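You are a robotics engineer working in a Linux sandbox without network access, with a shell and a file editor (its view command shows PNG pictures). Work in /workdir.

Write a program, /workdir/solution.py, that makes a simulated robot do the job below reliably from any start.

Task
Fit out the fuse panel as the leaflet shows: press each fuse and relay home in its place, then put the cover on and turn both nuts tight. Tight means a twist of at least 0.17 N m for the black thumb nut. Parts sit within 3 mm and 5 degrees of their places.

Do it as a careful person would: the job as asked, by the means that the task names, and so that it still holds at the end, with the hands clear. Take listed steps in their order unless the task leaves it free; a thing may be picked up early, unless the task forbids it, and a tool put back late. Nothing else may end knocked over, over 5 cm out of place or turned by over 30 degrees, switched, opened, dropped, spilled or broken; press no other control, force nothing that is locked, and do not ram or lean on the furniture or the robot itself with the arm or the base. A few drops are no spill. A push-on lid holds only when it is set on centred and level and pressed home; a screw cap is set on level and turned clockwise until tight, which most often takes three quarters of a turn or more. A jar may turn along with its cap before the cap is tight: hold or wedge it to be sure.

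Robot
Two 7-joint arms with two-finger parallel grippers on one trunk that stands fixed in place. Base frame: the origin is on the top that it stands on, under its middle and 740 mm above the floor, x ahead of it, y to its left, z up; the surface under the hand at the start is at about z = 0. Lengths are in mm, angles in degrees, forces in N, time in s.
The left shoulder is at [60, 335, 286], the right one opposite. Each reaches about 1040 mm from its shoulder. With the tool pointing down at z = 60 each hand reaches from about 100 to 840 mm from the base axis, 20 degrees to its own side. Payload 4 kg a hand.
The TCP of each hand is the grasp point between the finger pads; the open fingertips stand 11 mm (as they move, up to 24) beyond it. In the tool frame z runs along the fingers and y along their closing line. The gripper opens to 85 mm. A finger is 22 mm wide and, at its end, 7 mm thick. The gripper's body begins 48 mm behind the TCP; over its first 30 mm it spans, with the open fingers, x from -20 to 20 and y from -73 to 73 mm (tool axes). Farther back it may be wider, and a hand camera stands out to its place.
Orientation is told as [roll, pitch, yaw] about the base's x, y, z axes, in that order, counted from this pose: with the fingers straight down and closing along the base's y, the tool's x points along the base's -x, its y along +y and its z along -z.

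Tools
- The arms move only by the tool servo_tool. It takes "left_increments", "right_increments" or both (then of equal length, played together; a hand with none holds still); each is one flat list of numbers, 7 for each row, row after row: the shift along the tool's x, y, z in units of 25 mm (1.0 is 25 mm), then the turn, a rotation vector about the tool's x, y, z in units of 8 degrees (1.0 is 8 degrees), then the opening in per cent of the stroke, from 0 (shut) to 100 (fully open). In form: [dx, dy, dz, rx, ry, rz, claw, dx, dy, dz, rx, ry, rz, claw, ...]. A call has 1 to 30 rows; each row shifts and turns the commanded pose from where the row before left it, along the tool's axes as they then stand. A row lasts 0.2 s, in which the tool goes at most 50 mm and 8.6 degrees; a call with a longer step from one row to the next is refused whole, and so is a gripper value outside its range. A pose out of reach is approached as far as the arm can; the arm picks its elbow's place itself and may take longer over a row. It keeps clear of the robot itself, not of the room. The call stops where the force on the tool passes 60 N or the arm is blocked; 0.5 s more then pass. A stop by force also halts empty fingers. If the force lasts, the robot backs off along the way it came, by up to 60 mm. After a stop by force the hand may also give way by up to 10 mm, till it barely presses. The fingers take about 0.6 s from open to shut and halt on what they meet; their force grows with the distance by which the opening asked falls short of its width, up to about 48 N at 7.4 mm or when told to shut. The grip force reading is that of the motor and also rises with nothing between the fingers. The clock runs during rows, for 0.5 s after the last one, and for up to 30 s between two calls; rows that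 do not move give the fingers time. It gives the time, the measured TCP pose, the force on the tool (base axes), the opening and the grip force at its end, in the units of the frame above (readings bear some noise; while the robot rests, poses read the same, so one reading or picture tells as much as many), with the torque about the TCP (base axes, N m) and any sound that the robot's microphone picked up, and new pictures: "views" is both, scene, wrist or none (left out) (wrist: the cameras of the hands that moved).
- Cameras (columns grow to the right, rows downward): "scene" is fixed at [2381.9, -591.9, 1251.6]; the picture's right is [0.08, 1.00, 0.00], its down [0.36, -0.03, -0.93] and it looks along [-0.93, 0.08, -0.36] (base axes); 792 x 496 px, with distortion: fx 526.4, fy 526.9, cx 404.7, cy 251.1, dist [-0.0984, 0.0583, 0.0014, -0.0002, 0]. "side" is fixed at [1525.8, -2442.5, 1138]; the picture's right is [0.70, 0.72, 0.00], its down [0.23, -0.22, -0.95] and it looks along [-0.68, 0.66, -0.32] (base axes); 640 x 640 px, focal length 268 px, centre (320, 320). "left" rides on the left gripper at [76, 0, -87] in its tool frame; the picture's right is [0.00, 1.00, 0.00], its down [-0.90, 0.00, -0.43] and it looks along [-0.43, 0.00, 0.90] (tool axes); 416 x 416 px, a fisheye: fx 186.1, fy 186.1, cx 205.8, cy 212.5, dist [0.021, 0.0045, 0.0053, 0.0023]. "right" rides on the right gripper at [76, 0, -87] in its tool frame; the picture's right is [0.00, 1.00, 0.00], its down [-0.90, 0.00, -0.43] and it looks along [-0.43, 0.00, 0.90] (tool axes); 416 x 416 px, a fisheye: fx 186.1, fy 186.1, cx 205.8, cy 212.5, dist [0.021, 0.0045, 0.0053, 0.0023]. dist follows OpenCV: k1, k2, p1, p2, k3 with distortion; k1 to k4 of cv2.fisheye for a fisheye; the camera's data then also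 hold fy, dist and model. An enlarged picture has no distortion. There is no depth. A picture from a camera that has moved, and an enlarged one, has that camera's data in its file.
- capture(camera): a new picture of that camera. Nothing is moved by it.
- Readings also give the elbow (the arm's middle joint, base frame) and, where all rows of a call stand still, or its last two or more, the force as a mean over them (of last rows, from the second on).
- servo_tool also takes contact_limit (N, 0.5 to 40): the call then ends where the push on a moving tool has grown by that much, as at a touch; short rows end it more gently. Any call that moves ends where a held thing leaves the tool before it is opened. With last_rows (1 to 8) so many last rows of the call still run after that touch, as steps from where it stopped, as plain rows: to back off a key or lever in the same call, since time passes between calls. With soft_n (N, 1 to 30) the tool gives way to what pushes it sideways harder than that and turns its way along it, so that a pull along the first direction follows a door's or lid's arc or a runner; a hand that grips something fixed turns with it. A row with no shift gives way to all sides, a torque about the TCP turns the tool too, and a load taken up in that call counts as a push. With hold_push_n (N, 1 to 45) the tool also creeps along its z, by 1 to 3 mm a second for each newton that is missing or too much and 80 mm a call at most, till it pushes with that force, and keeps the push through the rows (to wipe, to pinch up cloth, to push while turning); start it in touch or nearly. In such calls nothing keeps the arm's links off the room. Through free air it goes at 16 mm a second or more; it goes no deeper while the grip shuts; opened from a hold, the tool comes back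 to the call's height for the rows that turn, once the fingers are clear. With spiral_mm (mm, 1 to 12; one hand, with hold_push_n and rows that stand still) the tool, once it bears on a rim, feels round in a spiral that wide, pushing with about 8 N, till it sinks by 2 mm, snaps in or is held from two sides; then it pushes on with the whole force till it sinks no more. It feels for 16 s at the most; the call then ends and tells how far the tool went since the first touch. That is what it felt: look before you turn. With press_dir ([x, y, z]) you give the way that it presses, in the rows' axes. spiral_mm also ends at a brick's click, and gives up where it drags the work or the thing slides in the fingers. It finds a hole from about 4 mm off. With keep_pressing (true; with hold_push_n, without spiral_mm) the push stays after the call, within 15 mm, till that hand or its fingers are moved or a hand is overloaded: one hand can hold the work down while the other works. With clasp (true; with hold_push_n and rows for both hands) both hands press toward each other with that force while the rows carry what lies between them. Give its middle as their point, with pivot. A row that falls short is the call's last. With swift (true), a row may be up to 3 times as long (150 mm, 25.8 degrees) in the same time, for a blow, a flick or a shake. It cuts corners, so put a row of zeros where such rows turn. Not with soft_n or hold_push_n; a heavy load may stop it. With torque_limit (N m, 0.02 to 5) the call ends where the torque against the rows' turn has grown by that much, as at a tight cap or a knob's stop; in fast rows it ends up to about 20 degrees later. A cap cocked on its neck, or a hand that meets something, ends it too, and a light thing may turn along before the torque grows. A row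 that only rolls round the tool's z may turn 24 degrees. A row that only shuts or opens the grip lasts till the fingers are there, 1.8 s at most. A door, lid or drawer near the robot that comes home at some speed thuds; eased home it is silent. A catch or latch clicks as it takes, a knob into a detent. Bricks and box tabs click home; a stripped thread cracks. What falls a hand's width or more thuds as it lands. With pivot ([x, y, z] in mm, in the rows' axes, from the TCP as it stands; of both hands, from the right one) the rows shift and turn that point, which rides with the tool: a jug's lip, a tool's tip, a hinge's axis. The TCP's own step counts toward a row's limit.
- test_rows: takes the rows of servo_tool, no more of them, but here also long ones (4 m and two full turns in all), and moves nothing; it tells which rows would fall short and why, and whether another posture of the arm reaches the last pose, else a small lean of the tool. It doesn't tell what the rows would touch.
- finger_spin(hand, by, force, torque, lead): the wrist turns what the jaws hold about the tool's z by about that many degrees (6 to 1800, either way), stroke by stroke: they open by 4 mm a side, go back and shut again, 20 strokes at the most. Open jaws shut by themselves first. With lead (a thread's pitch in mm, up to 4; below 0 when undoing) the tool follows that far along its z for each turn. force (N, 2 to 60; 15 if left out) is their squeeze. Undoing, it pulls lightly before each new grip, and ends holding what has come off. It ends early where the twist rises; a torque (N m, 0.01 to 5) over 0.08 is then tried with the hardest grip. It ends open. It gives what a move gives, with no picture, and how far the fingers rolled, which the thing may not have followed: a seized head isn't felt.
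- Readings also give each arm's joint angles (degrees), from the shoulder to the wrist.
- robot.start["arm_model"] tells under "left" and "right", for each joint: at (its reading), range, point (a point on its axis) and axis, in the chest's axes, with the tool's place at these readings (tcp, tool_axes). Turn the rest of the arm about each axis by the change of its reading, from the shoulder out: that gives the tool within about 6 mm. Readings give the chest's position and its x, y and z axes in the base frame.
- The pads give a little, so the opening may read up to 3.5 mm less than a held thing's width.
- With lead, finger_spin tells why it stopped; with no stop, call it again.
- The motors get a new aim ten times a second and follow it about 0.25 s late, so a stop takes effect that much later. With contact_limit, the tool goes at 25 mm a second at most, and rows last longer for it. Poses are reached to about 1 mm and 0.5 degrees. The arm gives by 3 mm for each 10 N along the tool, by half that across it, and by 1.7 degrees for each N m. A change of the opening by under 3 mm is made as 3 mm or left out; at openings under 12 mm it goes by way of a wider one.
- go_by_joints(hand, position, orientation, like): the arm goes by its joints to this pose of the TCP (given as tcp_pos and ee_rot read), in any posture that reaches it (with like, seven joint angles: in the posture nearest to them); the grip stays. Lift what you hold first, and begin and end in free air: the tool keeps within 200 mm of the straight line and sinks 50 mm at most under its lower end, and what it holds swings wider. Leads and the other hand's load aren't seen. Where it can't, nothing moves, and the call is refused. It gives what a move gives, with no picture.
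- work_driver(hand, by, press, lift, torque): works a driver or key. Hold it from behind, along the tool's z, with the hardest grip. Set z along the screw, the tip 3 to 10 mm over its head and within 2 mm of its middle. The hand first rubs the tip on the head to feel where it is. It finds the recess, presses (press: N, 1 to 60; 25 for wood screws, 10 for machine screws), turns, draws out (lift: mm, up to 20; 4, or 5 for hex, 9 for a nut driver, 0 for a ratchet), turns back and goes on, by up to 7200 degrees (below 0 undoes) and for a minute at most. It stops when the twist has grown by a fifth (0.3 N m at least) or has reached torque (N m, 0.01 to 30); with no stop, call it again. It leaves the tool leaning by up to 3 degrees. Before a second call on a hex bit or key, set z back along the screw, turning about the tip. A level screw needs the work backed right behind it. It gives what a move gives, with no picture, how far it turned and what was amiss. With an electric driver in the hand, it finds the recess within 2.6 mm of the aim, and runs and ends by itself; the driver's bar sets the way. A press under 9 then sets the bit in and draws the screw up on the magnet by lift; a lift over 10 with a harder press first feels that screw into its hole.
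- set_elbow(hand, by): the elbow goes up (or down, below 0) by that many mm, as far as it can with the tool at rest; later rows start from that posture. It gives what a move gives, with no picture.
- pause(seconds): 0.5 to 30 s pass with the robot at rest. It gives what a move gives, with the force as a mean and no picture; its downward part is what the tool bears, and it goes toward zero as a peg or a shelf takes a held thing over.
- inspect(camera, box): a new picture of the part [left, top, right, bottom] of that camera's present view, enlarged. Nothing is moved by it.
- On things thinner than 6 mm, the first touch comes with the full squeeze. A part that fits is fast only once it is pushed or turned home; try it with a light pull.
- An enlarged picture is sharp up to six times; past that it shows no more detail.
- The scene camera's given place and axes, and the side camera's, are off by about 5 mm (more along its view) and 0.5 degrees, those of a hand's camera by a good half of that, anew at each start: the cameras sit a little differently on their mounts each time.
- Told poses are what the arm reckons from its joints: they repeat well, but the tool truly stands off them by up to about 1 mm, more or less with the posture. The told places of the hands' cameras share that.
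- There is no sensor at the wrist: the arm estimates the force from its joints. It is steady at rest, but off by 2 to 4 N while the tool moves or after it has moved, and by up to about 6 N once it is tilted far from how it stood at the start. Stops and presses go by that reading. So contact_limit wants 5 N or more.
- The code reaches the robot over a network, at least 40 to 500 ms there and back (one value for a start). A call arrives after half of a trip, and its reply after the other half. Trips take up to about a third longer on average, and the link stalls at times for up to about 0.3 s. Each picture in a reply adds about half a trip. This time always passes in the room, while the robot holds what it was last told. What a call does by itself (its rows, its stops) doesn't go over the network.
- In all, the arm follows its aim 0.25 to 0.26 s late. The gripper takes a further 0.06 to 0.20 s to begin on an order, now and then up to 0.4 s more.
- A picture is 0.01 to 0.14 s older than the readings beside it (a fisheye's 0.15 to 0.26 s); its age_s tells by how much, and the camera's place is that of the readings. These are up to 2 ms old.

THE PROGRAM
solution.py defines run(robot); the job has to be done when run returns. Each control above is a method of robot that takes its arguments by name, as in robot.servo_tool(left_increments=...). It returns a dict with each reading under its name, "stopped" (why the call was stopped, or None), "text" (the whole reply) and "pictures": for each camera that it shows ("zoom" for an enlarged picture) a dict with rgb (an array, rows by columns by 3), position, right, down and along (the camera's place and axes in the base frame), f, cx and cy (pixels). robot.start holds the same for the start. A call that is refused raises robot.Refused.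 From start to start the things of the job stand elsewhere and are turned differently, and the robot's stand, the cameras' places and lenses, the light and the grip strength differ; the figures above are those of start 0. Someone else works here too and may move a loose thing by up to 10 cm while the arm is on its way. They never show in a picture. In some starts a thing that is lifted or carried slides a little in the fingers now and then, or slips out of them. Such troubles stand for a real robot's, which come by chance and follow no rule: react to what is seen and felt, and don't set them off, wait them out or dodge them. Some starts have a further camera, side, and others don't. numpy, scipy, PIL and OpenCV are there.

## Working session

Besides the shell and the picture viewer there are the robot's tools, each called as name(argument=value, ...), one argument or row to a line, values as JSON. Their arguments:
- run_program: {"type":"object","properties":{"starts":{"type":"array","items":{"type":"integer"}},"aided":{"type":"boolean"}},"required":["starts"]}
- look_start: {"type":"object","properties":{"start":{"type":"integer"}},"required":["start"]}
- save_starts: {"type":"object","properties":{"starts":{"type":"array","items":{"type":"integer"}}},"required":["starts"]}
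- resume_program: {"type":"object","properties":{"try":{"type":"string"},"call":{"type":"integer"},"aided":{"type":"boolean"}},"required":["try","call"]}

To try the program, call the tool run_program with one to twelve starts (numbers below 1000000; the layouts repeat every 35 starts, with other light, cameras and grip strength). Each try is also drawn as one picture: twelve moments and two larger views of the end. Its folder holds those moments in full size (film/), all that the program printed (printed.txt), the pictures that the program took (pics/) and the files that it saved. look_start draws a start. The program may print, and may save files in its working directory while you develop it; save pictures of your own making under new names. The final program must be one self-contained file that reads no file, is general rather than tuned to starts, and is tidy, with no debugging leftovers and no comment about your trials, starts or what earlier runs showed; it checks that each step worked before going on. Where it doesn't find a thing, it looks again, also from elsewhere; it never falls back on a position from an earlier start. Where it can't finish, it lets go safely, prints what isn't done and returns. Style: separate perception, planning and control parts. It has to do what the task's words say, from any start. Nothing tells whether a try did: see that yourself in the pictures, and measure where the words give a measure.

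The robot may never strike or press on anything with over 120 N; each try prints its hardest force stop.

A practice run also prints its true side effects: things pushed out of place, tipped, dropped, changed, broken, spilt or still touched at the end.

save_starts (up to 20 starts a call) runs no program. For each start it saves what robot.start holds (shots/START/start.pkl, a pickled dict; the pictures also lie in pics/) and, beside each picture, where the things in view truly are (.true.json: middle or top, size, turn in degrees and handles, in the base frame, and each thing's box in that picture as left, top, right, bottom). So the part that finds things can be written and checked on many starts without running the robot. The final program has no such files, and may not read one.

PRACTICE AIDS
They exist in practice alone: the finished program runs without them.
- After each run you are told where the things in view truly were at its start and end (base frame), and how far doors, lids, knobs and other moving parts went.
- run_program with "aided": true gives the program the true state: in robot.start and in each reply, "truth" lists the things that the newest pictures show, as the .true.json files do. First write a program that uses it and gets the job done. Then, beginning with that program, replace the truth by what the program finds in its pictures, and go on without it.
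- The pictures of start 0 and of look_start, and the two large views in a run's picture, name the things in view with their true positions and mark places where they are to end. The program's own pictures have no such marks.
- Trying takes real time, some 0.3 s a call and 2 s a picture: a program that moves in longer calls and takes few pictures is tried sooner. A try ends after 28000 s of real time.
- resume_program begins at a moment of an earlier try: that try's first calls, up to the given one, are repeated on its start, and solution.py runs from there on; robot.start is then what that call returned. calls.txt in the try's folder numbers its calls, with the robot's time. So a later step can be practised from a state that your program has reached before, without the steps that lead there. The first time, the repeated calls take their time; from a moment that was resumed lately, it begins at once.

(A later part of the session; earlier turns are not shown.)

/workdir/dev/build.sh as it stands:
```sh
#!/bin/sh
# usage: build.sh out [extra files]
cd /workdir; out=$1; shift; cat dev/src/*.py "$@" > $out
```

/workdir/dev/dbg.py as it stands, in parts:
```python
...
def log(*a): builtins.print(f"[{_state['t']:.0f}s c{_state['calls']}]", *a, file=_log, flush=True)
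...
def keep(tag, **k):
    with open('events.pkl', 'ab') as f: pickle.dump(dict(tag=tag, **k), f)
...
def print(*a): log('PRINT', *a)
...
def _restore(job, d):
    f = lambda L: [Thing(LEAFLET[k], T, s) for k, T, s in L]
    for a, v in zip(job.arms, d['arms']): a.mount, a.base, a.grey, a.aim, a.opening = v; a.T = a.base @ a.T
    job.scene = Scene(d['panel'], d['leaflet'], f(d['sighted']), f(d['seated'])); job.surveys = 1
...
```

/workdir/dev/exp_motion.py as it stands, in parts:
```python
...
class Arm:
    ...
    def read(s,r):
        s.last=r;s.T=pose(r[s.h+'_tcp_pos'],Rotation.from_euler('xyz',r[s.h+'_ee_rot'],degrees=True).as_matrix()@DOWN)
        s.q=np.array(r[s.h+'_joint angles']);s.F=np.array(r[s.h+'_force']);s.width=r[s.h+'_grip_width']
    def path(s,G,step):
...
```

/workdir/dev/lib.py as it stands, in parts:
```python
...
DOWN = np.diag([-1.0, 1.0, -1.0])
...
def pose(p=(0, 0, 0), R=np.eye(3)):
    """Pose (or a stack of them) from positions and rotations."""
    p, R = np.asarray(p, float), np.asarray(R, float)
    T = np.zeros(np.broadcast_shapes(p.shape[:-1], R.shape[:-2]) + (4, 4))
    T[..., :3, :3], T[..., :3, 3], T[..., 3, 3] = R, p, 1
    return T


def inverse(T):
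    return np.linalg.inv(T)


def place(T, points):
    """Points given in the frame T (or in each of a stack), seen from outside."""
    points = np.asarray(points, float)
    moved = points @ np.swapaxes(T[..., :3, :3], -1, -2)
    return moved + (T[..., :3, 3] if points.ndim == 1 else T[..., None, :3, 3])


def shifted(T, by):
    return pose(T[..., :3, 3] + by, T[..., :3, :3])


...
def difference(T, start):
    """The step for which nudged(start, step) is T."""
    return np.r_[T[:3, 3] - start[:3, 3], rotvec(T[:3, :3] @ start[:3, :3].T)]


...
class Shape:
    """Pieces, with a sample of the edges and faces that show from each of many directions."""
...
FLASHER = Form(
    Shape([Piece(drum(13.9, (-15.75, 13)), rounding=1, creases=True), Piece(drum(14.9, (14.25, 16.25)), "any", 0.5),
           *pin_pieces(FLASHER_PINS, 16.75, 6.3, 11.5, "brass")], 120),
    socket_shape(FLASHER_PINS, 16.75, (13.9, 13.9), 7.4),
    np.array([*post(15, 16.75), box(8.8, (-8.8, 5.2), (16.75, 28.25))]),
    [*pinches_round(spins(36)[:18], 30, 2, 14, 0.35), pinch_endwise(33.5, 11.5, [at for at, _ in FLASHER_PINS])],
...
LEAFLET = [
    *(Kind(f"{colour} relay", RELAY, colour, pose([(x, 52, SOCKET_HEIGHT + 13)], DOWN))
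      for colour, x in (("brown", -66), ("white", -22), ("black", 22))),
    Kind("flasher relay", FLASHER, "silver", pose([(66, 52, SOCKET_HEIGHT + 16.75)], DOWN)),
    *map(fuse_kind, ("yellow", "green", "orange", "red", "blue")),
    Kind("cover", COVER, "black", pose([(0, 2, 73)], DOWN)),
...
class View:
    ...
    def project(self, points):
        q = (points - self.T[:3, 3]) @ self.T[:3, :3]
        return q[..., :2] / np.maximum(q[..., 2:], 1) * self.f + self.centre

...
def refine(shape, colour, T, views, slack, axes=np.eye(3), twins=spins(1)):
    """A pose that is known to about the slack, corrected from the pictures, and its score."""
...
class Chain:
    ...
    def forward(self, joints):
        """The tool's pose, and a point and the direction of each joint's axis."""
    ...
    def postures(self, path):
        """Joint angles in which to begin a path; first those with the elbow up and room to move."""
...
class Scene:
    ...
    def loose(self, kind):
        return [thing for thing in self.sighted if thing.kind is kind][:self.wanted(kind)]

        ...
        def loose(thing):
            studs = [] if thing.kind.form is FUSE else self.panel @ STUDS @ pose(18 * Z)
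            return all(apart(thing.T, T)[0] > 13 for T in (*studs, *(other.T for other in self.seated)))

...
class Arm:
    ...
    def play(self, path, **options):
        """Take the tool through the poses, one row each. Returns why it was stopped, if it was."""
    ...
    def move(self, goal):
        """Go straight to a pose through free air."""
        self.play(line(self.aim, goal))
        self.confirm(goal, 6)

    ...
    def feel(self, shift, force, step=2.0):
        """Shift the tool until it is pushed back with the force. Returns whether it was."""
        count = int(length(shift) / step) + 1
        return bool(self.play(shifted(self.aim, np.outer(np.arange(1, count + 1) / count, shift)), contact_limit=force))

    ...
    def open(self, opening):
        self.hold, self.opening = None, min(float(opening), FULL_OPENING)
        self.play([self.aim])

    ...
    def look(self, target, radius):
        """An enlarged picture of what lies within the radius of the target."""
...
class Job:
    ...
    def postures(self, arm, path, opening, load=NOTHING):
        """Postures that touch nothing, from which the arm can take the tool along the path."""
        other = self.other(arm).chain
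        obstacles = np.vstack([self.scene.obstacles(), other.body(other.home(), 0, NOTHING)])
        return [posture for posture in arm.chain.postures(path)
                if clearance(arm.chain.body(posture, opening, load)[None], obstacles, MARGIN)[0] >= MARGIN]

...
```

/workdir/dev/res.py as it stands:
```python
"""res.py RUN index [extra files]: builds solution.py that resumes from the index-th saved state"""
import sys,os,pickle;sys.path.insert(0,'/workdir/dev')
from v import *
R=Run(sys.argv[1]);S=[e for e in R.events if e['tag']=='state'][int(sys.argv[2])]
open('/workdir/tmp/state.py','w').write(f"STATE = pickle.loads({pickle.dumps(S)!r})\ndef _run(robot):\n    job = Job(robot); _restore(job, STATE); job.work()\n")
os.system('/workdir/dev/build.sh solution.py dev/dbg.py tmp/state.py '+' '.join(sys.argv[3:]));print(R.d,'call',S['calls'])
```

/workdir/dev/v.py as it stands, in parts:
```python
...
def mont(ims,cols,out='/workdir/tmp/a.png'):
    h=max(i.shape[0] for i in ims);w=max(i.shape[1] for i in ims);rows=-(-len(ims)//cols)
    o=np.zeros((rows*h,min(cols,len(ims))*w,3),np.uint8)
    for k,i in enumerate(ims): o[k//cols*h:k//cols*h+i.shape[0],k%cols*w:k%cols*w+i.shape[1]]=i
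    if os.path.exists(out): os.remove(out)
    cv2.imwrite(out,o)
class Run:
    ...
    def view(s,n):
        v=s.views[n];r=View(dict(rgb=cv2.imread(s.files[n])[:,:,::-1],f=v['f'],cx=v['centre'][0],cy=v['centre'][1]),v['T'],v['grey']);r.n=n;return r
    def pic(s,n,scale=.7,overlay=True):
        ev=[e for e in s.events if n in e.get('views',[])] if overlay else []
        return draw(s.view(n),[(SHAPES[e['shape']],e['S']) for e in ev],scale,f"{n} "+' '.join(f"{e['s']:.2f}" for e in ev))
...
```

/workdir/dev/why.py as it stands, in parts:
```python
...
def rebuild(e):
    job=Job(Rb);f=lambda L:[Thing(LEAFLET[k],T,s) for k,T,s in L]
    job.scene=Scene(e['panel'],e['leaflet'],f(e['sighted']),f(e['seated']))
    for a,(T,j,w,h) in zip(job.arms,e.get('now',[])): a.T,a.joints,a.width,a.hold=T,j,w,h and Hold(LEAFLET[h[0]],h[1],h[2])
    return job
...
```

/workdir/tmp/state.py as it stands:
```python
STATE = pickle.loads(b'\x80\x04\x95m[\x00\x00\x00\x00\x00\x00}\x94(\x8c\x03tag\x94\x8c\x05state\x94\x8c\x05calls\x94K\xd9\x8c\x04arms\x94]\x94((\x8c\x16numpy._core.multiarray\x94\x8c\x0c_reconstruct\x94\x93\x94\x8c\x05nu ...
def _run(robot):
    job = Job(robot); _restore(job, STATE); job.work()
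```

```bash
cd /workdir && for s in 8 16 33 5 19 3 28; do echo "-- $s"; sed -n '/FIT flasher/,/FIT yellow\|RECOVER/p' runs/026_start$s/log.txt | sed -n '/PLUG_IN/,$p' | grep -E "feel|heard|refine" | head -8 | sed -E 's/ +/ /g; s/"stopped in row[^"]*"//' | cut -c1-120; done
```

```text
-- 8
[572s c304] refine v 93 [ 0.17 -0.43 -0. 0. 0. 0. ] 0.79
[572s c305] refine v 94 [-0.01 0.04 1.16 -0.08 -0.46 0.01] 0.54
[579s c309] feel [ -0. -0. -23.5] 10 -> True L [645.4 11.4 69.6] F [ 0.9 0.2 -1. ] w 29.7
[583s c310] feel [ -0. -0. -45.] 40 2.5 -> True L [647.5 9.5 62.8] F [ 2.4 -2.6 -2.2] w 29.7
[585s c311] feel [ -0. -0. -45.] 40 5 -> True L [647.9 8.5 60.4] F [ 1.8 -0.7 -3. ] w 29.7
[608s c319] feel [ -0. -0. -45.] 40 4 -> True L [645.6 11.2 87.5] F [-0.6 0. 1.1] w 0.0
-- 16
[535s c277] refine v 89 [ 0.11 -0.09 -0. 0. -0. -0. ] 0.79
[535s c278] refine v 90 [-0.18 0.08 0.75 -0.13 -0.25 0. ] 0.51
[542s c285] feel [ -0. -0. -23.5] 10 -> True R [645.3 12.9 70.2] F [ 1.1 -1.3 2.3] w 29.9
[546s c286] feel [ -0. -0. -45.] 40 2.5 -> True R [646.7 15.5 62.7] F [-0.3 -1.5 2.2] w 29.9
[548s c287] feel [ -0. -0. -45.] 40 5 -> True R [646.6 16.4 60.7] F [ 0.1 -1.5 -0.8] w 29.9
[561s c293] feel [ -0. -0. -45.] 40 4 -> True R [646.3 12.7 87.3] F [0.6 0.2 0.9] w 0.0
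-- 33
[542s c277] refine v 89 [ 0.11 -0.32 -0. -0. 0. 0. ] 0.79
[542s c278] refine v 90 [ 0.16 -0.19 0.58 0.08 -0.71 0. ] 0.59
[550s c286] feel [ -0. -0. -23.5] 10 -> True R [646.6 -37.5 69.2] F [0.1 1.9 1.8] w 29.6
[554s c287] feel [ -0. -0. -45.] 40 2.5 -> True R [649.2 -37.1 61.3] F [2.3 2.5 0.7] w 29.6
[556s c288] feel [ -0. -0. -45.] 40 5 -> True R [649.5 -36.9 60.5] F [1.1 2. 0.5] w 29.6
[564s c294] feel [ -0. -0. -45.] 40 4 -> True R [645.1 -37. 87. ] F [-0.6 -0.7 2.7] w 0.0
-- 5
[537s c276] refine v 89 [ 0.32 -0.2 -0. 0. 0. 0. ] 0.80
[537s c277] refine v 90 [-0.33 0.1 0.24 -0.07 -0.45 -0. ] 0.67
[547s c284] feel [ -0. -0. -23.5] 10 -> True R [646.1 10.5 68.4] F [-1. 0. 2.2] w 30.1
[551s c285] TEXT right ['heard: snap', ]
[551s c285] feel [ -0. -0. -45.] 40 2.5 -> True R [646.1 11.7 54.9] F [-0.4 0.4 2.1] w 30.1
-- 19
[699s c321] refine v 98 [-0.58 0.6 -0. -0. 0. -0. ] 0.79
[699s c322] refine v 99 [ 0.53 0.24 1.89 -0.03 -0.54 -0. ] 0.60
[706s c326] feel [ -0. -0. -23.5] 10 -> True R [645.4 13.9 71.3] F [0.8 1.2 1. ] w 29.2
[710s c327] TEXT right ['heard: snap', ]
[710s c327] feel [ -0. -0. -45.] 40 2.5 -> True R [645.8 15.2 61.6] F [-0.2 1.7 -0.7] w 29.5
-- 3
[537s c291] refine v 96 [ 0.16 0.09 -0. 0. 0. -0. ] 0.79
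[537s c292] refine v 97 [-0.37 -0.11 -0.01 -0.08 -0.5 0. ] 0.56
[543s c295] feel [ -0. -0. -23.5] 10 -> True R [645.7 11.6 67.1] F [1.1 1. 1.7] w 29.4
[546s c296] TEXT right ['heard: snap', ]
[546s c296] feel [ -0. -0. -45.] 40 2.5 -> True R [646. 12.1 60.1] F [1.2 0.8 2.1] w 29.4
-- 28
[487s c269] refine v 105 [-0.13 -0.21 -0. -0. -0. -0. ] 0.73
[487s c270] refine v 106 [ 0.93 0.02 1.99 -0.04 -0.8 0. ] 0.55
[494s c274] feel [ -0. -0. -23.5] 10 -> True R [645.6 -36.3 69. ] F [0.8 1.1 3.1] w 29.6
[498s c275] TEXT right ['heard: snap', ]
[498s c275] feel [ -0. -0. -45.] 40 2.5 -> True R [645.4 -36.1 56.4] F [0.4 1.1 0. ] w 29.6
```

```bash
cd /workdir/dev && export OMP_NUM_THREADS=1; cat v.py | head -40; cat > ../tmp/t16.py <<'EOF'
import sys;sys.path.insert(0,'/workdir/dev')
from why import *
for r,ks in (('026_start1',(0,6)),('026_start28',(0,6)),('026_start33',(0,))):
  E=[e for e in Run(r).events if e['tag']=='travel']
  for k in ks:
    e=E[k];job=rebuild(e)
    print(r,k,e['msg'],[(t.kind.name,t.T[:3,3].round(),round(t.score,2)) for kk in LEAFLET[:4]+LEAFLET[5:6] for t in job.scene.loose(kk)])
EOF
python ../tmp/t16.py
```

```text
"""Run viewer: R=Run('015_start0'); R.view(n); R.events; R.show([n,...]) draws views with their fitted overlays"""
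import sys,os,glob,pickle,cv2,numpy as np
sys.path.insert(0,'/workdir/dev')
import lib
from lib import *
from u import draw, edgeim
def many(f):
    o=[]
    if not os.path.exists(f): return o
    with open(f,'rb') as h:
        while True:
            try: o.append(pickle.load(h))
            except (EOFError, pickle.UnpicklingError): return o
SHAPES=[k.form.shape for k in LEAFLET]+[k.form.socket for k in LEAFLET] + [PANEL]
def mont(ims,cols,out='/workdir/tmp/a.png'):
    h=max(i.shape[0] for i in ims);w=max(i.shape[1] for i in ims);rows=-(-len(ims)//cols)
    o=np.zeros((rows*h,min(cols,len(ims))*w,3),np.uint8)
    for k,i in enumerate(ims): o[k//cols*h:k//cols*h+i.shape[0],k%cols*w:k%cols*w+i.shape[1]]=i
    if os.path.exists(out): os.remove(out)
    cv2.imwrite(out,o)
class Run:
    def __init__(s,d):
        s.d=glob.glob(f'/workdir/runs/*{d}')[-1] if not d.startswith('/') else d
        s.views=many(s.d+'/views.pkl');s.events=many(s.d+'/events.pkl')
        s.files=sorted(glob.glob(s.d+'/pics/*_zoom.png'),key=lambda f:int(os.path.basename(f).split('_')[0]))
        s.files=s.files[len(s.files)-len(s.views):]
    def view(s,n):
        v=s.views[n];r=View(dict(rgb=cv2.imread(s.files[n])[:,:,::-1],f=v['f'],cx=v['centre'][0],cy=v['centre'][1]),v['T'],v['grey']);r.n=n;return r
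    def pic(s,n,scale=.7,overlay=True):
        ev=[e for e in s.events if n in e.get('views',[])] if overlay else []
        return draw(s.view(n),[(SHAPES[e['shape']],e['S']) for e in ev],scale,f"{n} "+' '.join(f"{e['s']:.2f}" for e in ev))
    def show(s,ns,scale=.7,cols=4,overlay=True): mont([s.pic(n,scale,overlay) for n in ns],cols)
if __name__=='__main__':
    a=sys.argv;ns=[]
    for x in a[2].split(','):
        p=x.split('-');ns+=range(int(p[0]),int(p[-1])+1)
    Run(a[1]).show(ns,float(a[3]) if len(a)>3 else .7,int(a[4]) if len(a)>4 else 4,len(a)<6)
026_start1 0 no free way for the left arm [('black relay', array([92., 56., 14.]), np.float64(0.58)), ('flasher relay', array([ 303., -182.,   15.]), np.float64(0.22)), ('green fuse', array([341.,  94.,   4.]), np.float64(0.74)), ('green fuse', array([ 317., -301.,    4.]), np.float64(0.74)), ('green fuse', array([ 606., -182.,    4.]), np.float64(0.67))]
026_start1 6 no free way for the left arm [('black relay', array([92., 56., 14.]), np.float64(0.58)), ('flasher relay', array([103.,  84.,  15.]), np.float64(0.12)), ('green fuse', array([341.,  94.,   4.]), np.float64(0.74)), ('green fuse', array([ 317., -301.,    4.]), np.float64(0.74)), ('green fuse', array([ 606., -182.,    4.]), np.float64(0.67))]
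026_start28 0 no free way for the right arm [('brown relay', array([ 167., -167.,   14.]), np.float64(0.69)), ('white relay', array([438.,  -9.,  14.]), np.float64(0.63)), ('black relay', array([ 434., -259.,   13.]), np.float64(0.69)), ('flasher relay', array([521.,  55.,  15.]), np.float64(0.41)), ('green fuse', array([ 532., -208.,    4.]), np.float64(0.66)), ('green fuse', array([ 202., -269.,    4.]), np.float64(0.6)), ('green fuse', array([ 661., -247.,    4.]), np.float64(0.53))]
026_start28 6 the green fuse slipped from the right hand [('brown relay', array([ 167., -167.,   14.]), np.float64(0.69)), ('green fuse', array([ 202., -269.,    4.]), np.float64(0.6)), ('green fuse', array([ 222., -265.,   23.]), np.float64(0.23))]
026_start33 0 no free way for the left arm [('flasher relay', array([853., 329.,  15.]), np.float64(0.45)), ('green fuse', array([437.,  69.,   4.]), np.float64(0.82)), ('green fuse', array([369.,  65.,   4.]), np.float64(0.74)), ('green fuse', array([ 689., -265.,    4.]), np.float64(0.73))]
```

```bash
cd /workdir/dev && export OMP_NUM_THREADS=1; python - <<'EOF'
from v import *
ims=[]
for r,ns in (('026_start8',[91,92,94]),('026_start16',[87,88,90]),('026_start33',[87,88,90])):
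    R=Run(r); ims+=[R.pic(n,.6) for n in ns]
    # crop of the flasher seat after the failure
    st=[e for e in R.events if e['tag']=='state'][0]; seat=st['panel']@LEAFLET[3].seats[0]
    best=None
    for n in range(ns[-1]+1,ns[-1]+5):
        v=R.view(n);p=v.project(seat[:3,3])
        d=np.abs(p-208).max()
        if best is None or d<best[0]: best=(d,n,p)
    v=R.view(best[1]);im=cv2.imread(R.files[best[1]])
    ims.append(cv2.resize(cv2.getRectSubPix(im,(110,110),tuple(map(float,best[2]))),(250,250),interpolation=cv2.INTER_CUBIC))
mont(ims,4)
EOF
```

```text
(no output)
```

View /workdir/tmp/a.png

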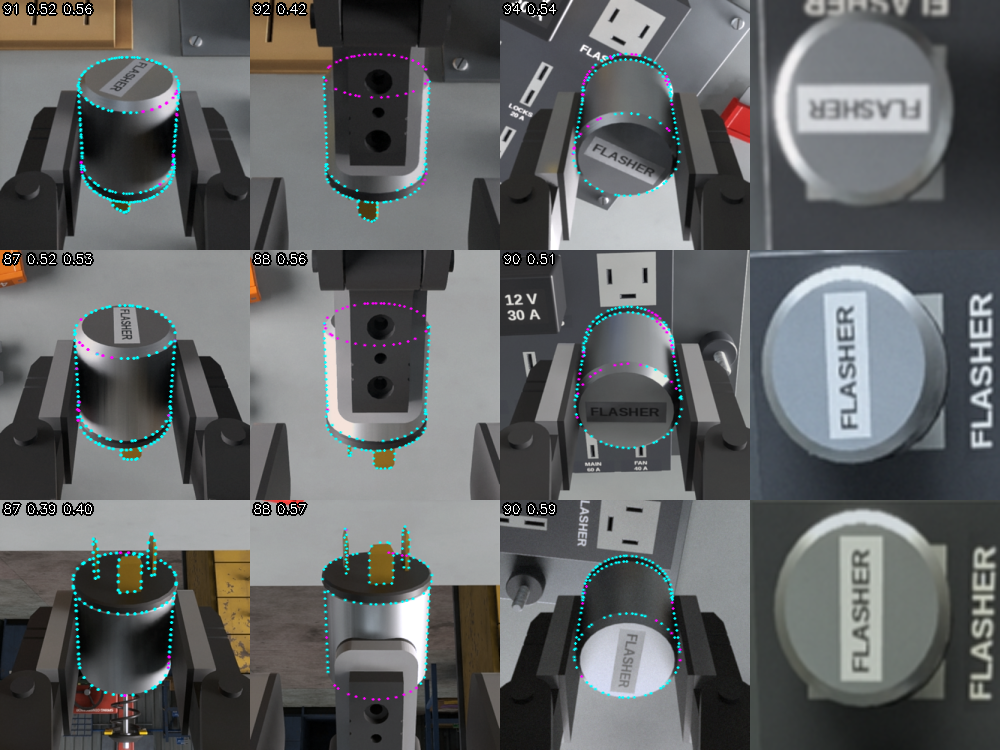

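```bash
cd /workdir && cat > tmp/x.py <<'EOF'
def _run(robot):
    job = Job(robot); _restore(job, STATE)
    arm = min(job.arms, key=lambda a: a.T[2, 3]); arm.aim = arm.T; arm.opening = 0
    for k in range(22):
        arm.play([shifted(arm.aim, -2 * Z)] * 3)
        log('P', arm.T[:3, 3].round(1), arm.force, arm.stopped)
        if arm.stopped: break
    arm.aim = arm.T
    arm.move(shifted(arm.aim, 60 * Z))
EOF
cd dev && python res.py 026_start33 3 tmp/x.py; sed -n 292,296p ../runs/026_start33/calls.txt | cut -c1-150
```

```text
/workdir/runs/026_start33 call 239
292 560.3 s go_by_joints
293 561.3 s servo_tool
294 563.9 s servo_tool
295 564.9 s servo_tool
296 565.8 s servo_tool
```

resume_program(
  try="026_start33",
  call=293,
)

```text
start 33: the program ran to its end; ended at 588 s after 25 calls; force stops 0; side effects: none; picture: runs/027_start33/film.png
truly, at the start (base frame, mm): panel cover middle [942.0, 21.0, 34.0], turned 124.0 degrees; yellow blade fuse middle [614.0, -186.0, 5.0], turned -88.0 degrees; yellow blade fuse middle [464.0, -150.0, 8.0], turned -165.0 degrees; yellow blade fuse middle [535.0, -226.0, 4.0], turned -163.0 degrees; yellow blade fuse middle [539.0, 116.0, 4.0], turned -64.0 degrees; green blade fuse middle [685.0, -269.0, 4.0], turned 42.0 degrees; green blade fuse middle [368.0, 59.0, 4.0], turned -105.0 degrees; green blade fuse middle [443.0, 66.0, 4.0], turned -27.0 degrees; orange blade fuse middle [148.0, -182.0, 4.0], turned 19.0 degrees; orange blade fuse middle [150.0, -100.0, 4.0], turned 96.0 degrees; red blade fuse middle [378.0, -280.0, 4.0], turned 67.0 degrees; blue blade fuse middle [346.0, -218.0, 4.0], turned -151.0 degrees; blue blade fuse middle [248.0, -272.0, 4.0], turned 8.0 degrees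; brown relay middle [603.0, 60.0, 14.0], turned 109.0 degrees; white relay middle [318.0, 129.0, 14.0], turned -146.0 degrees; black relay middle [439.0, -29.0, 18.0], turned 178.0 degrees
truly, at the end (base frame, mm): panel cover middle [942.0, 21.0, 34.0], turned 124.0 degrees; yellow blade fuse middle [614.0, -186.0, 5.0], turned -88.0 degrees; yellow blade fuse middle [464.0, -150.0, 8.0], turned -165.0 degrees; yellow blade fuse middle [535.0, -226.0, 4.0], turned -163.0 degrees; yellow blade fuse middle [539.0, 116.0, 4.0], turned -64.0 degrees; green blade fuse middle [685.0, -269.0, 4.0], turned 42.0 degrees; green blade fuse middle [368.0, 59.0, 4.0], turned -105.0 degrees; green blade fuse middle [443.0, 66.0, 4.0], turned -27.0 degrees; orange blade fuse middle [148.0, -182.0, 4.0], turned 19.0 degrees; orange blade fuse middle [150.0, -100.0, 4.0], turned 96.0 degrees; red blade fuse middle [378.0, -280.0, 4.0], turned 67.0 degrees; blue blade fuse middle [346.0, -218.0, 4.0], turned -151.0 degrees; blue blade fuse middle [248.0, -272.0, 4.0], turned 8.0 degrees; brown relay middle [514.0, -38.0, 32.0], turned 0.0 degrees; white relay middle [558.0, -38.0, 32.0], turned 0.0 degrees; black relay middle [602.0, -38.0, 32.0], turned 0.0 degrees
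} degrees")
<run_path>.Setback: the right arm fell short by 37 mm and 0 degrees
```

```bash
cd /workdir && grep -E " P |heard" runs/027_start33/log.txt | cut -c1-110
```

```text
[563s c3] P [646.2 -37.9  91.3] [0.4 1.3 2.2] None
[564s c4] P [646.4 -38.   89.7] [0.2 1.1 2.9] None
[565s c5] P [646.3 -38.   87.8] [-0.3  0.5  2.3] None
[566s c6] P [646.2 -38.   87.8] [-1.3 -0.2  4.9] None
[568s c7] P [646.2 -38.   87.8] [-2.2 -0.8  7.7] None
[569s c8] P [646.1 -38.   87.7] [-3.1 -1.1 10.5] None
[570s c9] P [646.  -37.8  87.7] [-4.3 -1.7 13.4] None
[571s c10] P [645.8 -37.7  87.6] [-5.3 -2.1 16. ] None
[572s c11] P [645.9 -37.4  87.5] [-6.3 -2.7 19. ] None
[573s c12] P [645.9 -37.4  87.5] [-7.9 -2.3 21.6] None
[574s c13] P [646.  -37.3  87.4] [-8.3 -2.3 23.2] None
[576s c14] P [646.  -37.2  87.4] [-9.2 -3.1 26.1] None
[577s c15] P [646.1 -37.   87.4] [-9.9 -3.5 28.7] None
[578s c16] P [645.8 -36.5  87.4] [-10.8  -4.   31.4] None
[579s c17] P [645.9 -36.2  87.3] [-11.9  -4.5  34.1] None
[580s c18] P [645.9 -36.   87.3] [-12.3  -3.9  36.6] None
[582s c19] P [646.  -35.8  87.2] [-13.1  -4.4  39.3] None
[583s c20] P [646.4 -35.4  87.2] [-14.7  -3.1  42.8] None
[584s c21] P [646.2 -35.3  87.1] [-15.5  -2.4  44.3] None
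[585s c22] P [646.1 -35.2  87. ] [-16.4  -2.8  47.2] None
[586s c23] P [646.1 -35.1  87. ] [-17.4  -3.6  49.8] None
[587s c24] P [646.  -34.8  86.7] [-18.3  -3.9  52.7] None
```

```bash
cd /workdir/dev && export OMP_NUM_THREADS=1; python - <<'EOF'
from v import *
np.set_printoptions(precision=1,suppress=True,linewidth=160)
ims=[]
for r,n0 in (('026_start8',95),('026_start16',91),('026_start33',91),('026_start5',91),('026_start3',98),('026_start19',100),('026_start28',107)):
    R=Run(r)
    st=[e for e in R.events if e['tag']=='state'][0]; seat=st['panel']@LEAFLET[3].seats[0]
    c=[]
    for n in range(n0,len(R.views)):
        v=R.views[n];q=place(inverse(v['T']),seat[:3,3]);p=q[:2]/q[2]*v['f']+v['centre'];rad=26*v['f']/q[2]
        if q[2]>0 and np.abs(p-208).max()<208-rad and v['radius']>30: c.append((-rad,n))
    ns=[n for _,n in sorted(c)[:8]]
    if not ns: continue
    V=[R.view(n) for n in ns]
    S,s=refine(Shape(FLASHER.shape.pieces[:2],120),'silver',shifted(seat,3*Z),V,[1,1,4,2,2,.1])
    print(r,ns,[int(-a) for a,_ in sorted(c)[:3]],difference(S,seat),round(s,2))
    for n,v in list(zip(ns,V))[:2]:
        p=v.project(seat[:3,3]);k=int(np.ptp(v.project(seat[:3,3]+np.outer([-30,30],v.T[:3,0]))[:,0]))
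        ims.append(cv2.resize(cv2.getRectSubPix(cv2.imread(R.files[n]),(k,k),tuple(map(float,p))),(170,170),interpolation=cv2.INTER_CUBIC))
mont(ims,6)
EOF
```

```text
026_start8 [96, 214, 170, 249, 129, 120, 216, 151] [62, 55, 55] [ 1.7 -0.8  4.6  0.3  1.4  0. ] 0.29
026_start16 [92, 116, 166, 254, 94, 175, 219, 228] [62, 54, 50] [ 0.5  2.2  3.6 -1.8  0.1  0. ] 0.32
026_start33 [267, 228, 92, 116, 169, 147, 125, 200] [103, 103, 61] [ 1.5  1.3  3.7 -1.9  1.9 -0. ] 0.22
026_start5 [145, 106, 219, 203, 258, 252, 259, 228] [102, 101, 54] [-0.   0.1  0.3  0.1 -0.2 -0. ] 0.19
026_start3 [152, 113, 330] [100, 100, 52] [ 0.1 -0.2 -0.1  1.1  0.2  0. ] 0.29
026_start19 [147, 115, 201, 206, 208, 207, 214] [99, 98, 56] [-0.6  1.3  0.2 -1.5  1.  -0. ] 0.23
026_start28 [122, 170, 200, 410, 331, 345, 258, 360] [101, 99, 61] [ 0.  -0.3  2.6  1.8 -0.8  0. ] 0.39
```

View /workdir/tmp/a.png

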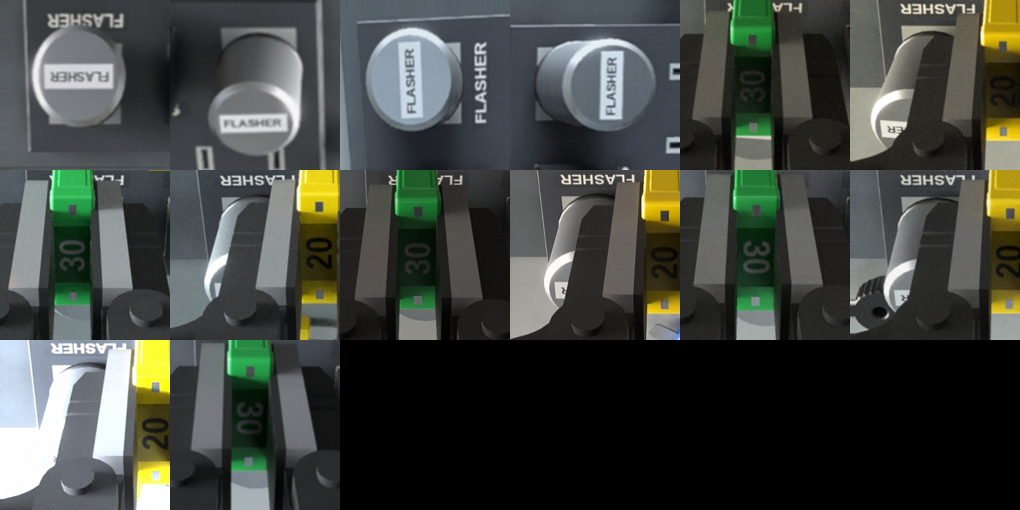

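```bash
cd /workdir && cat > tmp/x.py <<'EOF'
def _run(robot):
    job = Job(robot); _restore(job, STATE)
    arm = min(job.arms, key=lambda a: a.T[2, 3]); arm.aim = T0 = arm.T; arm.opening = 0
    def rec():
        tq = np.array(eval([l for l in arm.text.split('\n') if l.startswith(arm.side + '_wrist_torque')][0].split(':')[1]))
        log('P', difference(arm.T, T0).round(1), (arm.aim - T0)[:3, 3].round(1), (arm.force - F0), tq, arm.stopped, 'snap' in arm.text)
        keep('P', q=arm.joints, T=arm.T, aim=arm.aim, F=arm.force, tq=tq, side=arm.side)
    arm.play([arm.aim] * 3); F0 = arm.force; rec()
    for k in range(16):
        F = arm.force - F0
        arm.play([shifted(arm.aim, -2.5 * Z * (F[2] < 48) + F * (X + Y) / 2.5)] * 3); rec()
        if arm.stopped or 'snap' in arm.text: break
    A = arm.aim
    for d in (X, -X, Y, -Y): arm.play([shifted(A, 5 * d)] * 3); rec()
EOF
cd dev && python res.py 026_start33 3 tmp/x.py
```

```text
/workdir/runs/026_start33 call 239
```

resume_program(
  try="026_start33",
  call=286,
)

```text
start 33: the program ran to its end; ended at 575 s after 23 calls; force stops 0; side effects: fp flasher is still touched; picture: runs/028_start33/film.png
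truly, at the start (base frame, mm): panel cover middle [942.0, 21.0, 34.0], turned 124.0 degrees; yellow blade fuse middle [614.0, -186.0, 5.0], turned -88.0 degrees; yellow blade fuse middle [464.0, -150.0, 8.0], turned -165.0 degrees; yellow blade fuse middle [535.0, -226.0, 4.0], turned -163.0 degrees; yellow blade fuse middle [539.0, 116.0, 4.0], turned -64.0 degrees; green blade fuse middle [685.0, -269.0, 4.0], turned 42.0 degrees; green blade fuse middle [368.0, 59.0, 4.0], turned -105.0 degrees; green blade fuse middle [443.0, 66.0, 4.0], turned -27.0 degrees; orange blade fuse middle [148.0, -182.0, 4.0], turned 19.0 degrees; orange blade fuse middle [150.0, -100.0, 4.0], turned 96.0 degrees; red blade fuse middle [378.0, -280.0, 4.0], turned 67.0 degrees; blue blade fuse middle [346.0, -218.0, 4.0], turned -151.0 degrees; blue blade fuse middle [248.0, -272.0, 4.0], turned 8.0 degrees; brown relay middle [603.0, 60.0, 14.0], turned 109.0 degrees; white relay middle [318.0, 129.0, 14.0], turned -146.0 degrees; black relay middle [439.0, -29.0, 18.0], turned 178.0 degrees
truly, at the end (base frame, mm): panel cover middle [942.0, 21.0, 34.0], turned 124.0 degrees; yellow blade fuse middle [614.0, -186.0, 5.0], turned -88.0 degrees; yellow blade fuse middle [464.0, -150.0, 8.0], turned -165.0 degrees; yellow blade fuse middle [535.0, -226.0, 4.0], turned -163.0 degrees; yellow blade fuse middle [539.0, 116.0, 4.0], turned -64.0 degrees; green blade fuse middle [685.0, -269.0, 4.0], turned 42.0 degrees; green blade fuse middle [368.0, 59.0, 4.0], turned -105.0 degrees; green blade fuse middle [443.0, 66.0, 4.0], turned -27.0 degrees; orange blade fuse middle [148.0, -182.0, 4.0], turned 19.0 degrees; orange blade fuse middle [150.0, -100.0, 4.0], turned 96.0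 degrees; red blade fuse middle [378.0, -280.0, 4.0], turned 67.0 degrees; blue blade fuse middle [346.0, -218.0, 4.0], turned -151.0 degrees; blue blade fuse middle [248.0, -272.0, 4.0], turned 8.0 degrees; brown relay middle [514.0, -38.0, 32.0], turned 0.0 degrees; white relay middle [558.0, -38.0, 32.0], turned 0.0 degrees; black relay middle [602.0, -38.0, 32.0], turned 0.0 degrees
```

```bash
cd /workdir && grep -E " P |Error" runs/028_start33/log.txt | sed -E 's/ +/ /g; s/None//; s/False//; s/^\[[^]]*\] P//' | cut -c1-130
```

```text
 [0. 0. 0. 0. 0. 0.] [0. 0. 0.] [0. 0. 0.] [-0.03 -0.33 0.09]  
 [ 0. 0. 0. -0. 0.1 -0. ] [ 0. 0. -2.5] [-1. -0.9 3.1] [-0.06 -0.22 0.1 ]  
 [ 0. -0.1 0. 0.1 0. -0. ] [-0.4 -0.4 -5. ] [-1.8 -0.5 6.8] [-0.04 -0.21 0.09]  
 [ 0. -0.1 -0.1 0.1 0. -0. ] [-1.1 -0.6 -7.5] [-2.5 -1. 9.2] [-0.08 -0.13 0.08]  
 [-0.2 -0.2 -0.5 0.2 -0.3 -0. ] [ -2.1 -1. -10. ] [-0.6 -1.2 11. ] [0.05 0.01 0.12]  
 [-0.2 -0.3 -2.3 0.2 -0.3 -0. ] [ -2.4 -1.4 -12.5] [-0.7 -1.4 13.5] [0.04 0.13 0.17]  
 [-0.4 -0.4 -2.3 0.4 -0.5 -0.1] [ -2.6 -2. -15. ] [-1.3 -0.1 15.5] [-0.01 -0.16 0.16]  
 [-0.4 -0.4 -2.5 0.4 -0.5 -0.1] [ -3.2 -2. -17.5] [-2.6 -0.8 19.4] [-0.05 -0.12 0.15]  
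 [-0.5 -0.4 -2.9 0.3 -0.7 -0.1] [ -4.2 -2.4 -20. ] [-1.3 -1.1 20.1] [-0.07 -0.07 0.15]  
 [-0.5 -0.5 -3. 0.5 -0.7 -0.1] [ -4.7 -2.8 -22.5] [-1.7 -0.5 23.1] [-0.07 -0.04 0.15]  
 [-0.6 -0.5 -3.4 0.4 -1. -0.1] [ -5.4 -3. -25. ] [-0.5 -0.6 26.4] [-0.18 0.11 0.17]  
 [-0.7 -0.6 -3.5 0.4 -1. -0.1] [ -5.6 -3.2 -27.5] [-1.7 -1.4 30.2] [-0.22 0.18 0.18]  
 [ 0. -0.5 -4.1 0.5 -1.1 -0.1] [ -6.3 -3.8 -30. ] [-0.6 -3. 32.1] [0.1 0.3 0.19]  
 [ 0.2 -0.6 -4.4 0.7 -1.3 -0. ] [ -6.5 -5. -32.5] [ 0.8 -2.4 34.2] [0.06 0.39 0.21]  
 [ 0.4 -0.6 -4.8 0.8 -1.5 -0. ] [ -6.2 -6. -35. ] [ 0.6 -1.6 37.6] [0.08 0.36 0.24]  
 [ 0.5 -0.6 -6.3 0.9 -1.5 0.1] [ -6. -6.6 -37.5] [-0.6 0. 39.3] [0.07 0.37 0.23]  
 [ 0.5 -0.7 -8. 0.9 -1.6 0.1] [ -6.2 -6.6 -40. ] [-2.4 0.6 41.4] [-0.14 0.05 0.18]  
 [ 1.3 -0.7 -9.9 0.8 -0.8 0.3] [ -1.2 -6.6 -40. ] [-8.1 -0.6 38. ] [-0.08 0.37 0.14]  
 [ 0.5 -0.9 -10.3 1.2 -2.4 0. ] [-11.2 -6.6 -40. ] [ 7.3 4.5 32.8] [-0.17 -0.13 0.19]  
 [ 1.2 -0.1 -10.3 0.4 -1.4 0.1] [ -6.2 -1.6 -40. ] [-1.5 -2.7 36.5] [-0.48 0.31 0.32]  
 [ 1. -1.3 -10.6 1.5 -1.6 0.2] [ -6.2 -11.6 -40. ] [ 1. 8.3 34.2] [-0.18 -0.01 0.15]  
```

```bash
cd /workdir && python - <<'EOF'
import re,glob
for d in sorted(glob.glob('runs/026*')):
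    o=[]
    for blk in open(d+'/log.txt').read().split('==== FIT ')[1:]:
        if 'PLUG_IN' not in blk: continue
        b=blk.split('PLUG_IN')[1]
        z=re.findall(r'feel \[[^]]*\] (\d+).*?[LR] \[\s*(\S+)\s+(\S+)\s+(\S+?)\s*\]',b)
        z=[(int(f),float(x),float(y),float(zz)) for f,x,y,zz in z][:3]
        o.append(f"{blk[:2]}{len(z)}:{z[0][3]:.0f}-{z[0][3]-z[-1][3]:.0f}")
    print(d[-7:],*o)
EOF
cat > tmp/x.py <<'EOF'
def _run(robot):
    job = Job(robot); _restore(job, STATE)
    arm = min(job.arms, key=lambda a: a.T[2, 3]); arm.aim = arm.T
    arm.open(36); arm.move(shifted(arm.aim, 45 * Z)); arm.look(arm.T[:3, 3] - 60 * Z, 40); arm.open(0); arm.feel(-40 * Z, 6); T0 = arm.T; log(T0[:3, 3])
    def rec():
        tq = np.array(eval([l for l in arm.text.split('\n') if l.startswith(arm.side + '_wrist_torque')][0].split(':')[1]))
        log('P', difference(arm.T, T0).round(1), (arm.aim - T0)[:3, 3].round(1), (arm.force - F0), arm.stopped, 'snap' in arm.text)
        keep('P', q=arm.joints, T=arm.T, aim=arm.aim, F=arm.force, tq=tq, side=arm.side)
    arm.play([arm.aim] * 3); F0 = arm.force; rec()
    for k in range(13):
        F = arm.force - F0
        arm.play([shifted(arm.aim, -np.clip((55 - F[2]) / 2, 0, 5) * (Z + .15 * X + .15 * Y) + F * (X + Y) / 2.5)] * 3); rec()
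        if arm.stopped or 'snap' in arm.text: break
EOF
cd dev && python res.py 026_start33 3 tmp/x.py
```

```text
_start1 br2:65-8 wh2:65-7 ye2:63-8 ye2:63-8 ye2:62-9 ye2:65-10 gr2:63-10 gr2:61-8 gr2:62-8 or2:61-7 or2:65-11 re2:59-6 bl2:62-8 bl2:64-8
start16 br2:62-6 wh2:65-7 bl2:64-6 fl3:70-10
start19 br2:63-6 wh2:62-6 bl2:64-7 fl2:71-10 ye2:65-10 ye2:63-10 ye2:62-7 ye2:62-8 gr2:62-9 gr2:63-9 gr2:58-8 or2:65-10 or2:62-8 re2:62-8 bl2:61-6 bl2:63-9
start28 wh2:66-8 bl2:64-6 fl2:69-13 ye2:63-9 ye2:61-8 ye2:60-9 ye2:64-8 gr2:61-6 gr2:62-8
_start3 br2:64-6 wh2:64-7 bl2:64-7 fl2:67-7 ye2:62-8 ye2:60-7 ye2:63-9 ye2:61-8 gr2:64-9 gr2:60-6 gr2:65-9 or2:63-8 re2:63-10 bl2:63-8 bl3:68-6
start33 br2:65-6 wh2:62-7 bl2:63-6 fl3:69-9 ye2:62-9 ye2:59-6 ye2:63-10 ye2:63-9 gr2:62-9 gr2:59-6 gr2:62-9 or2:63-10 or2:58-6 re2:63-10 bl2:59-6 bl2:62-8
_start5 br2:64-6 wh2:66-7 bl2:64-5 fl2:68-14 ye2:62-8 ye2:63-8 ye2:62-9 ye2:62-9 gr2:63-10 gr2:64-9 gr2:62-9 or2:61-6 or2:63-9 re3:63-9 bl2:60-6 bl3:64-6
_start8 br2:67-7 wh2:66-7 bl2:67-7 fl3:70-9
/workdir/runs/026_start33 call 239
```

resume_program(
  try="026_start33",
  call=286,
)

```text
start 33: the program ran to its end; ended at 568 s after 16 calls; force stops 0; side effects: fp flasher is still touched; picture: runs/029_start33/film.png
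truly, at the start (base frame, mm): panel cover middle [942.0, 21.0, 34.0], turned 124.0 degrees; yellow blade fuse middle [614.0, -186.0, 5.0], turned -88.0 degrees; yellow blade fuse middle [464.0, -150.0, 8.0], turned -165.0 degrees; yellow blade fuse middle [535.0, -226.0, 4.0], turned -163.0 degrees; yellow blade fuse middle [539.0, 116.0, 4.0], turned -64.0 degrees; green blade fuse middle [685.0, -269.0, 4.0], turned 42.0 degrees; green blade fuse middle [368.0, 59.0, 4.0], turned -105.0 degrees; green blade fuse middle [443.0, 66.0, 4.0], turned -27.0 degrees; orange blade fuse middle [148.0, -182.0, 4.0], turned 19.0 degrees; orange blade fuse middle [150.0, -100.0, 4.0], turned 96.0 degrees; red blade fuse middle [378.0, -280.0, 4.0], turned 67.0 degrees; blue blade fuse middle [346.0, -218.0, 4.0], turned -151.0 degrees; blue blade fuse middle [248.0, -272.0, 4.0], turned 8.0 degrees; brown relay middle [603.0, 60.0, 14.0], turned 109.0 degrees; white relay middle [318.0, 129.0, 14.0], turned -146.0 degrees; black relay middle [439.0, -29.0, 18.0], turned 178.0 degrees
truly, at the end (base frame, mm): panel cover middle [942.0, 21.0, 34.0], turned 124.0 degrees; yellow blade fuse middle [614.0, -186.0, 5.0], turned -88.0 degrees; yellow blade fuse middle [464.0, -150.0, 8.0], turned -165.0 degrees; yellow blade fuse middle [535.0, -226.0, 4.0], turned -163.0 degrees; yellow blade fuse middle [539.0, 116.0, 4.0], turned -64.0 degrees; green blade fuse middle [685.0, -269.0, 4.0], turned 42.0 degrees; green blade fuse middle [368.0, 59.0, 4.0], turned -105.0 degrees; green blade fuse middle [443.0, 66.0, 4.0], turned -27.0 degrees; orange blade fuse middle [148.0, -182.0, 4.0], turned 19.0 degrees; orange blade fuse middle [150.0, -100.0, 4.0], turned 96.0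 degrees; red blade fuse middle [378.0, -280.0, 4.0], turned 67.0 degrees; blue blade fuse middle [346.0, -218.0, 4.0], turned -151.0 degrees; blue blade fuse middle [248.0, -272.0, 4.0], turned 8.0 degrees; brown relay middle [514.0, -38.0, 32.0], turned 0.0 degrees; white relay middle [558.0, -38.0, 32.0], turned 0.0 degrees; black relay middle [602.0, -38.0, 32.0], turned 0.0 degrees
```

```bash
cd /workdir && grep -E " P |Error|feel" runs/029_start33/log.txt | sed -E 's/ +/ /g; s/None//; s/False//; s/^\[[^]]*\] P//' | cut -c1-130
```

```text
[558s c8] feel [ -0. -0. -40.] 6 -> True R [646. -38. 89.9] F [-0.6 1.3 2.3] w 0.0
 [ 0. 0. 0.1 0. -0.1 0. ] [0. 0. 0.] [0. 0. 0.]  
 [-0.3 -0.3 -0.1 0.1 -0.3 -0. ] [-0.8 -0.8 -5. ] [-0.3 0.1 5.1]  
 [-0.3 -0.6 -0.9 0.3 -0.5 -0. ] [ -1.6 -1.5 -10. ] [-0.2 0.3 10.6]  
 [-0.5 -0.3 -2.4 0.3 -0.6 -0. ] [ -2.5 -2.1 -15. ] [-1.1 -1.4 15.9]  
 [-0.6 -0.7 -2.8 0.5 -0.7 -0. ] [ -3.6 -3.4 -20. ] [-2.7 0.2 20.7]  
 [-1.4 -0.6 -3.4 0.5 -1.1 -0.1] [ -5.5 -4.1 -25. ] [-1.3 -0.5 26.8]  
 [-1.6 -0.9 -4.2 0.8 -1.4 -0.1] [ -6.7 -5. -30. ] [-1.5 -0.2 31.8]  
 [-1.5 -1.4 -7.2 0.8 -1.5 -0. ] [ -8.1 -5.9 -35. ] [-2.3 -1.1 34.1]  True
```

```bash
cd /workdir/dev && export OMP_NUM_THREADS=1; python - <<'EOF'
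from why import *
np.set_printoptions(precision=2,suppress=True,linewidth=160)
job=Job(Rb)
A=[];b=[]
for r in ('028_start33','029_start33'):
    E=[e for e in Run(r).events if e['tag']=='P']
    for e in E[1:]:
        ch=getattr(job,e['side']).chain;tool,p,ax=ch.forward(e['q'])
        J=np.vstack([np.cross(ax,tool[:3,3]-p).T/1000,ax.T])
        W=np.r_[e['F']-E[0]['F'],e['tq']-E[0]['tq']]
        d=difference(e['T'],e['aim']);S=np.r_[[1000]*3,[57.3*3]*3]
        M=J*(J.T@W)*S[:,None]
        A.append(np.c_[M[:,:4].sum(1),M[:,4:].sum(1),W*[1,1,0,0,0,0],W*[0,0,1,0,0,0],3*W*[0,0,0,1,1,1]]);b.append(d*[1,1,1,3,3,3])
A=np.vstack(A);b=np.concatenate(b)
for cols in ([0,1],[0,1,2,3,4]):
    x=np.linalg.lstsq(A[:,cols],b,rcond=None)[0];print(1/x[:2],x[2:],(A[:,cols]@x-b).reshape(-1,6).std(0))
x=np.linalg.lstsq(A[:,:2].sum(1,keepdims=True),b,rcond=None)[0];print(1/x,(A[:,:2].sum(1)*x-b).reshape(-1,6).std(0))
x=np.linalg.lstsq(A[:,:2],b,rcond=None)[0]
for P in ((646,-38,60),(400,-130,60),(500,12,60)):
  for a in job.arms:
    q=a.chain.postures([pose(P,DOWN)])[0];tool,p,ax=a.chain.forward(q)
    J=np.vstack([np.cross(ax,tool[:3,3]-p).T/1000,ax.T]);print(P,a.side,J@np.diag(np.repeat(x,[4,3]))@J[2]*np.r_[[1000]*3,[57.3]*3]*40)
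EOF
```

```text
[651.31 173.37] [] [1.8  1.72 0.93 0.58 0.85 0.32]
[972.92 214.43] [-0.24  0.32  0.09] [0.58 0.64 0.61 0.16 0.24 0.28]
[657.38] [1.57 1.06 0.98 0.45 0.82 0.36]
(646, -38, 60) right [13.88  7.24 30.59  1.4  -2.81 -0.21]
(646, -38, 60) left [12.83 -7.25 33.29 -1.72 -2.63  0.38]
(400, -130, 60) right [ 9.15  5.8  10.74  0.78 -1.72  0.07]
(400, -130, 60) left [  9.07 -12.72  23.97  -2.35  -1.7   -0.02]
(500, 12, 60) right [11.11  9.75 22.26  1.6  -2.22 -0.02]
(500, 12, 60) left [11.21 -9.19 21.09 -1.46 -2.22  0.  ]
```

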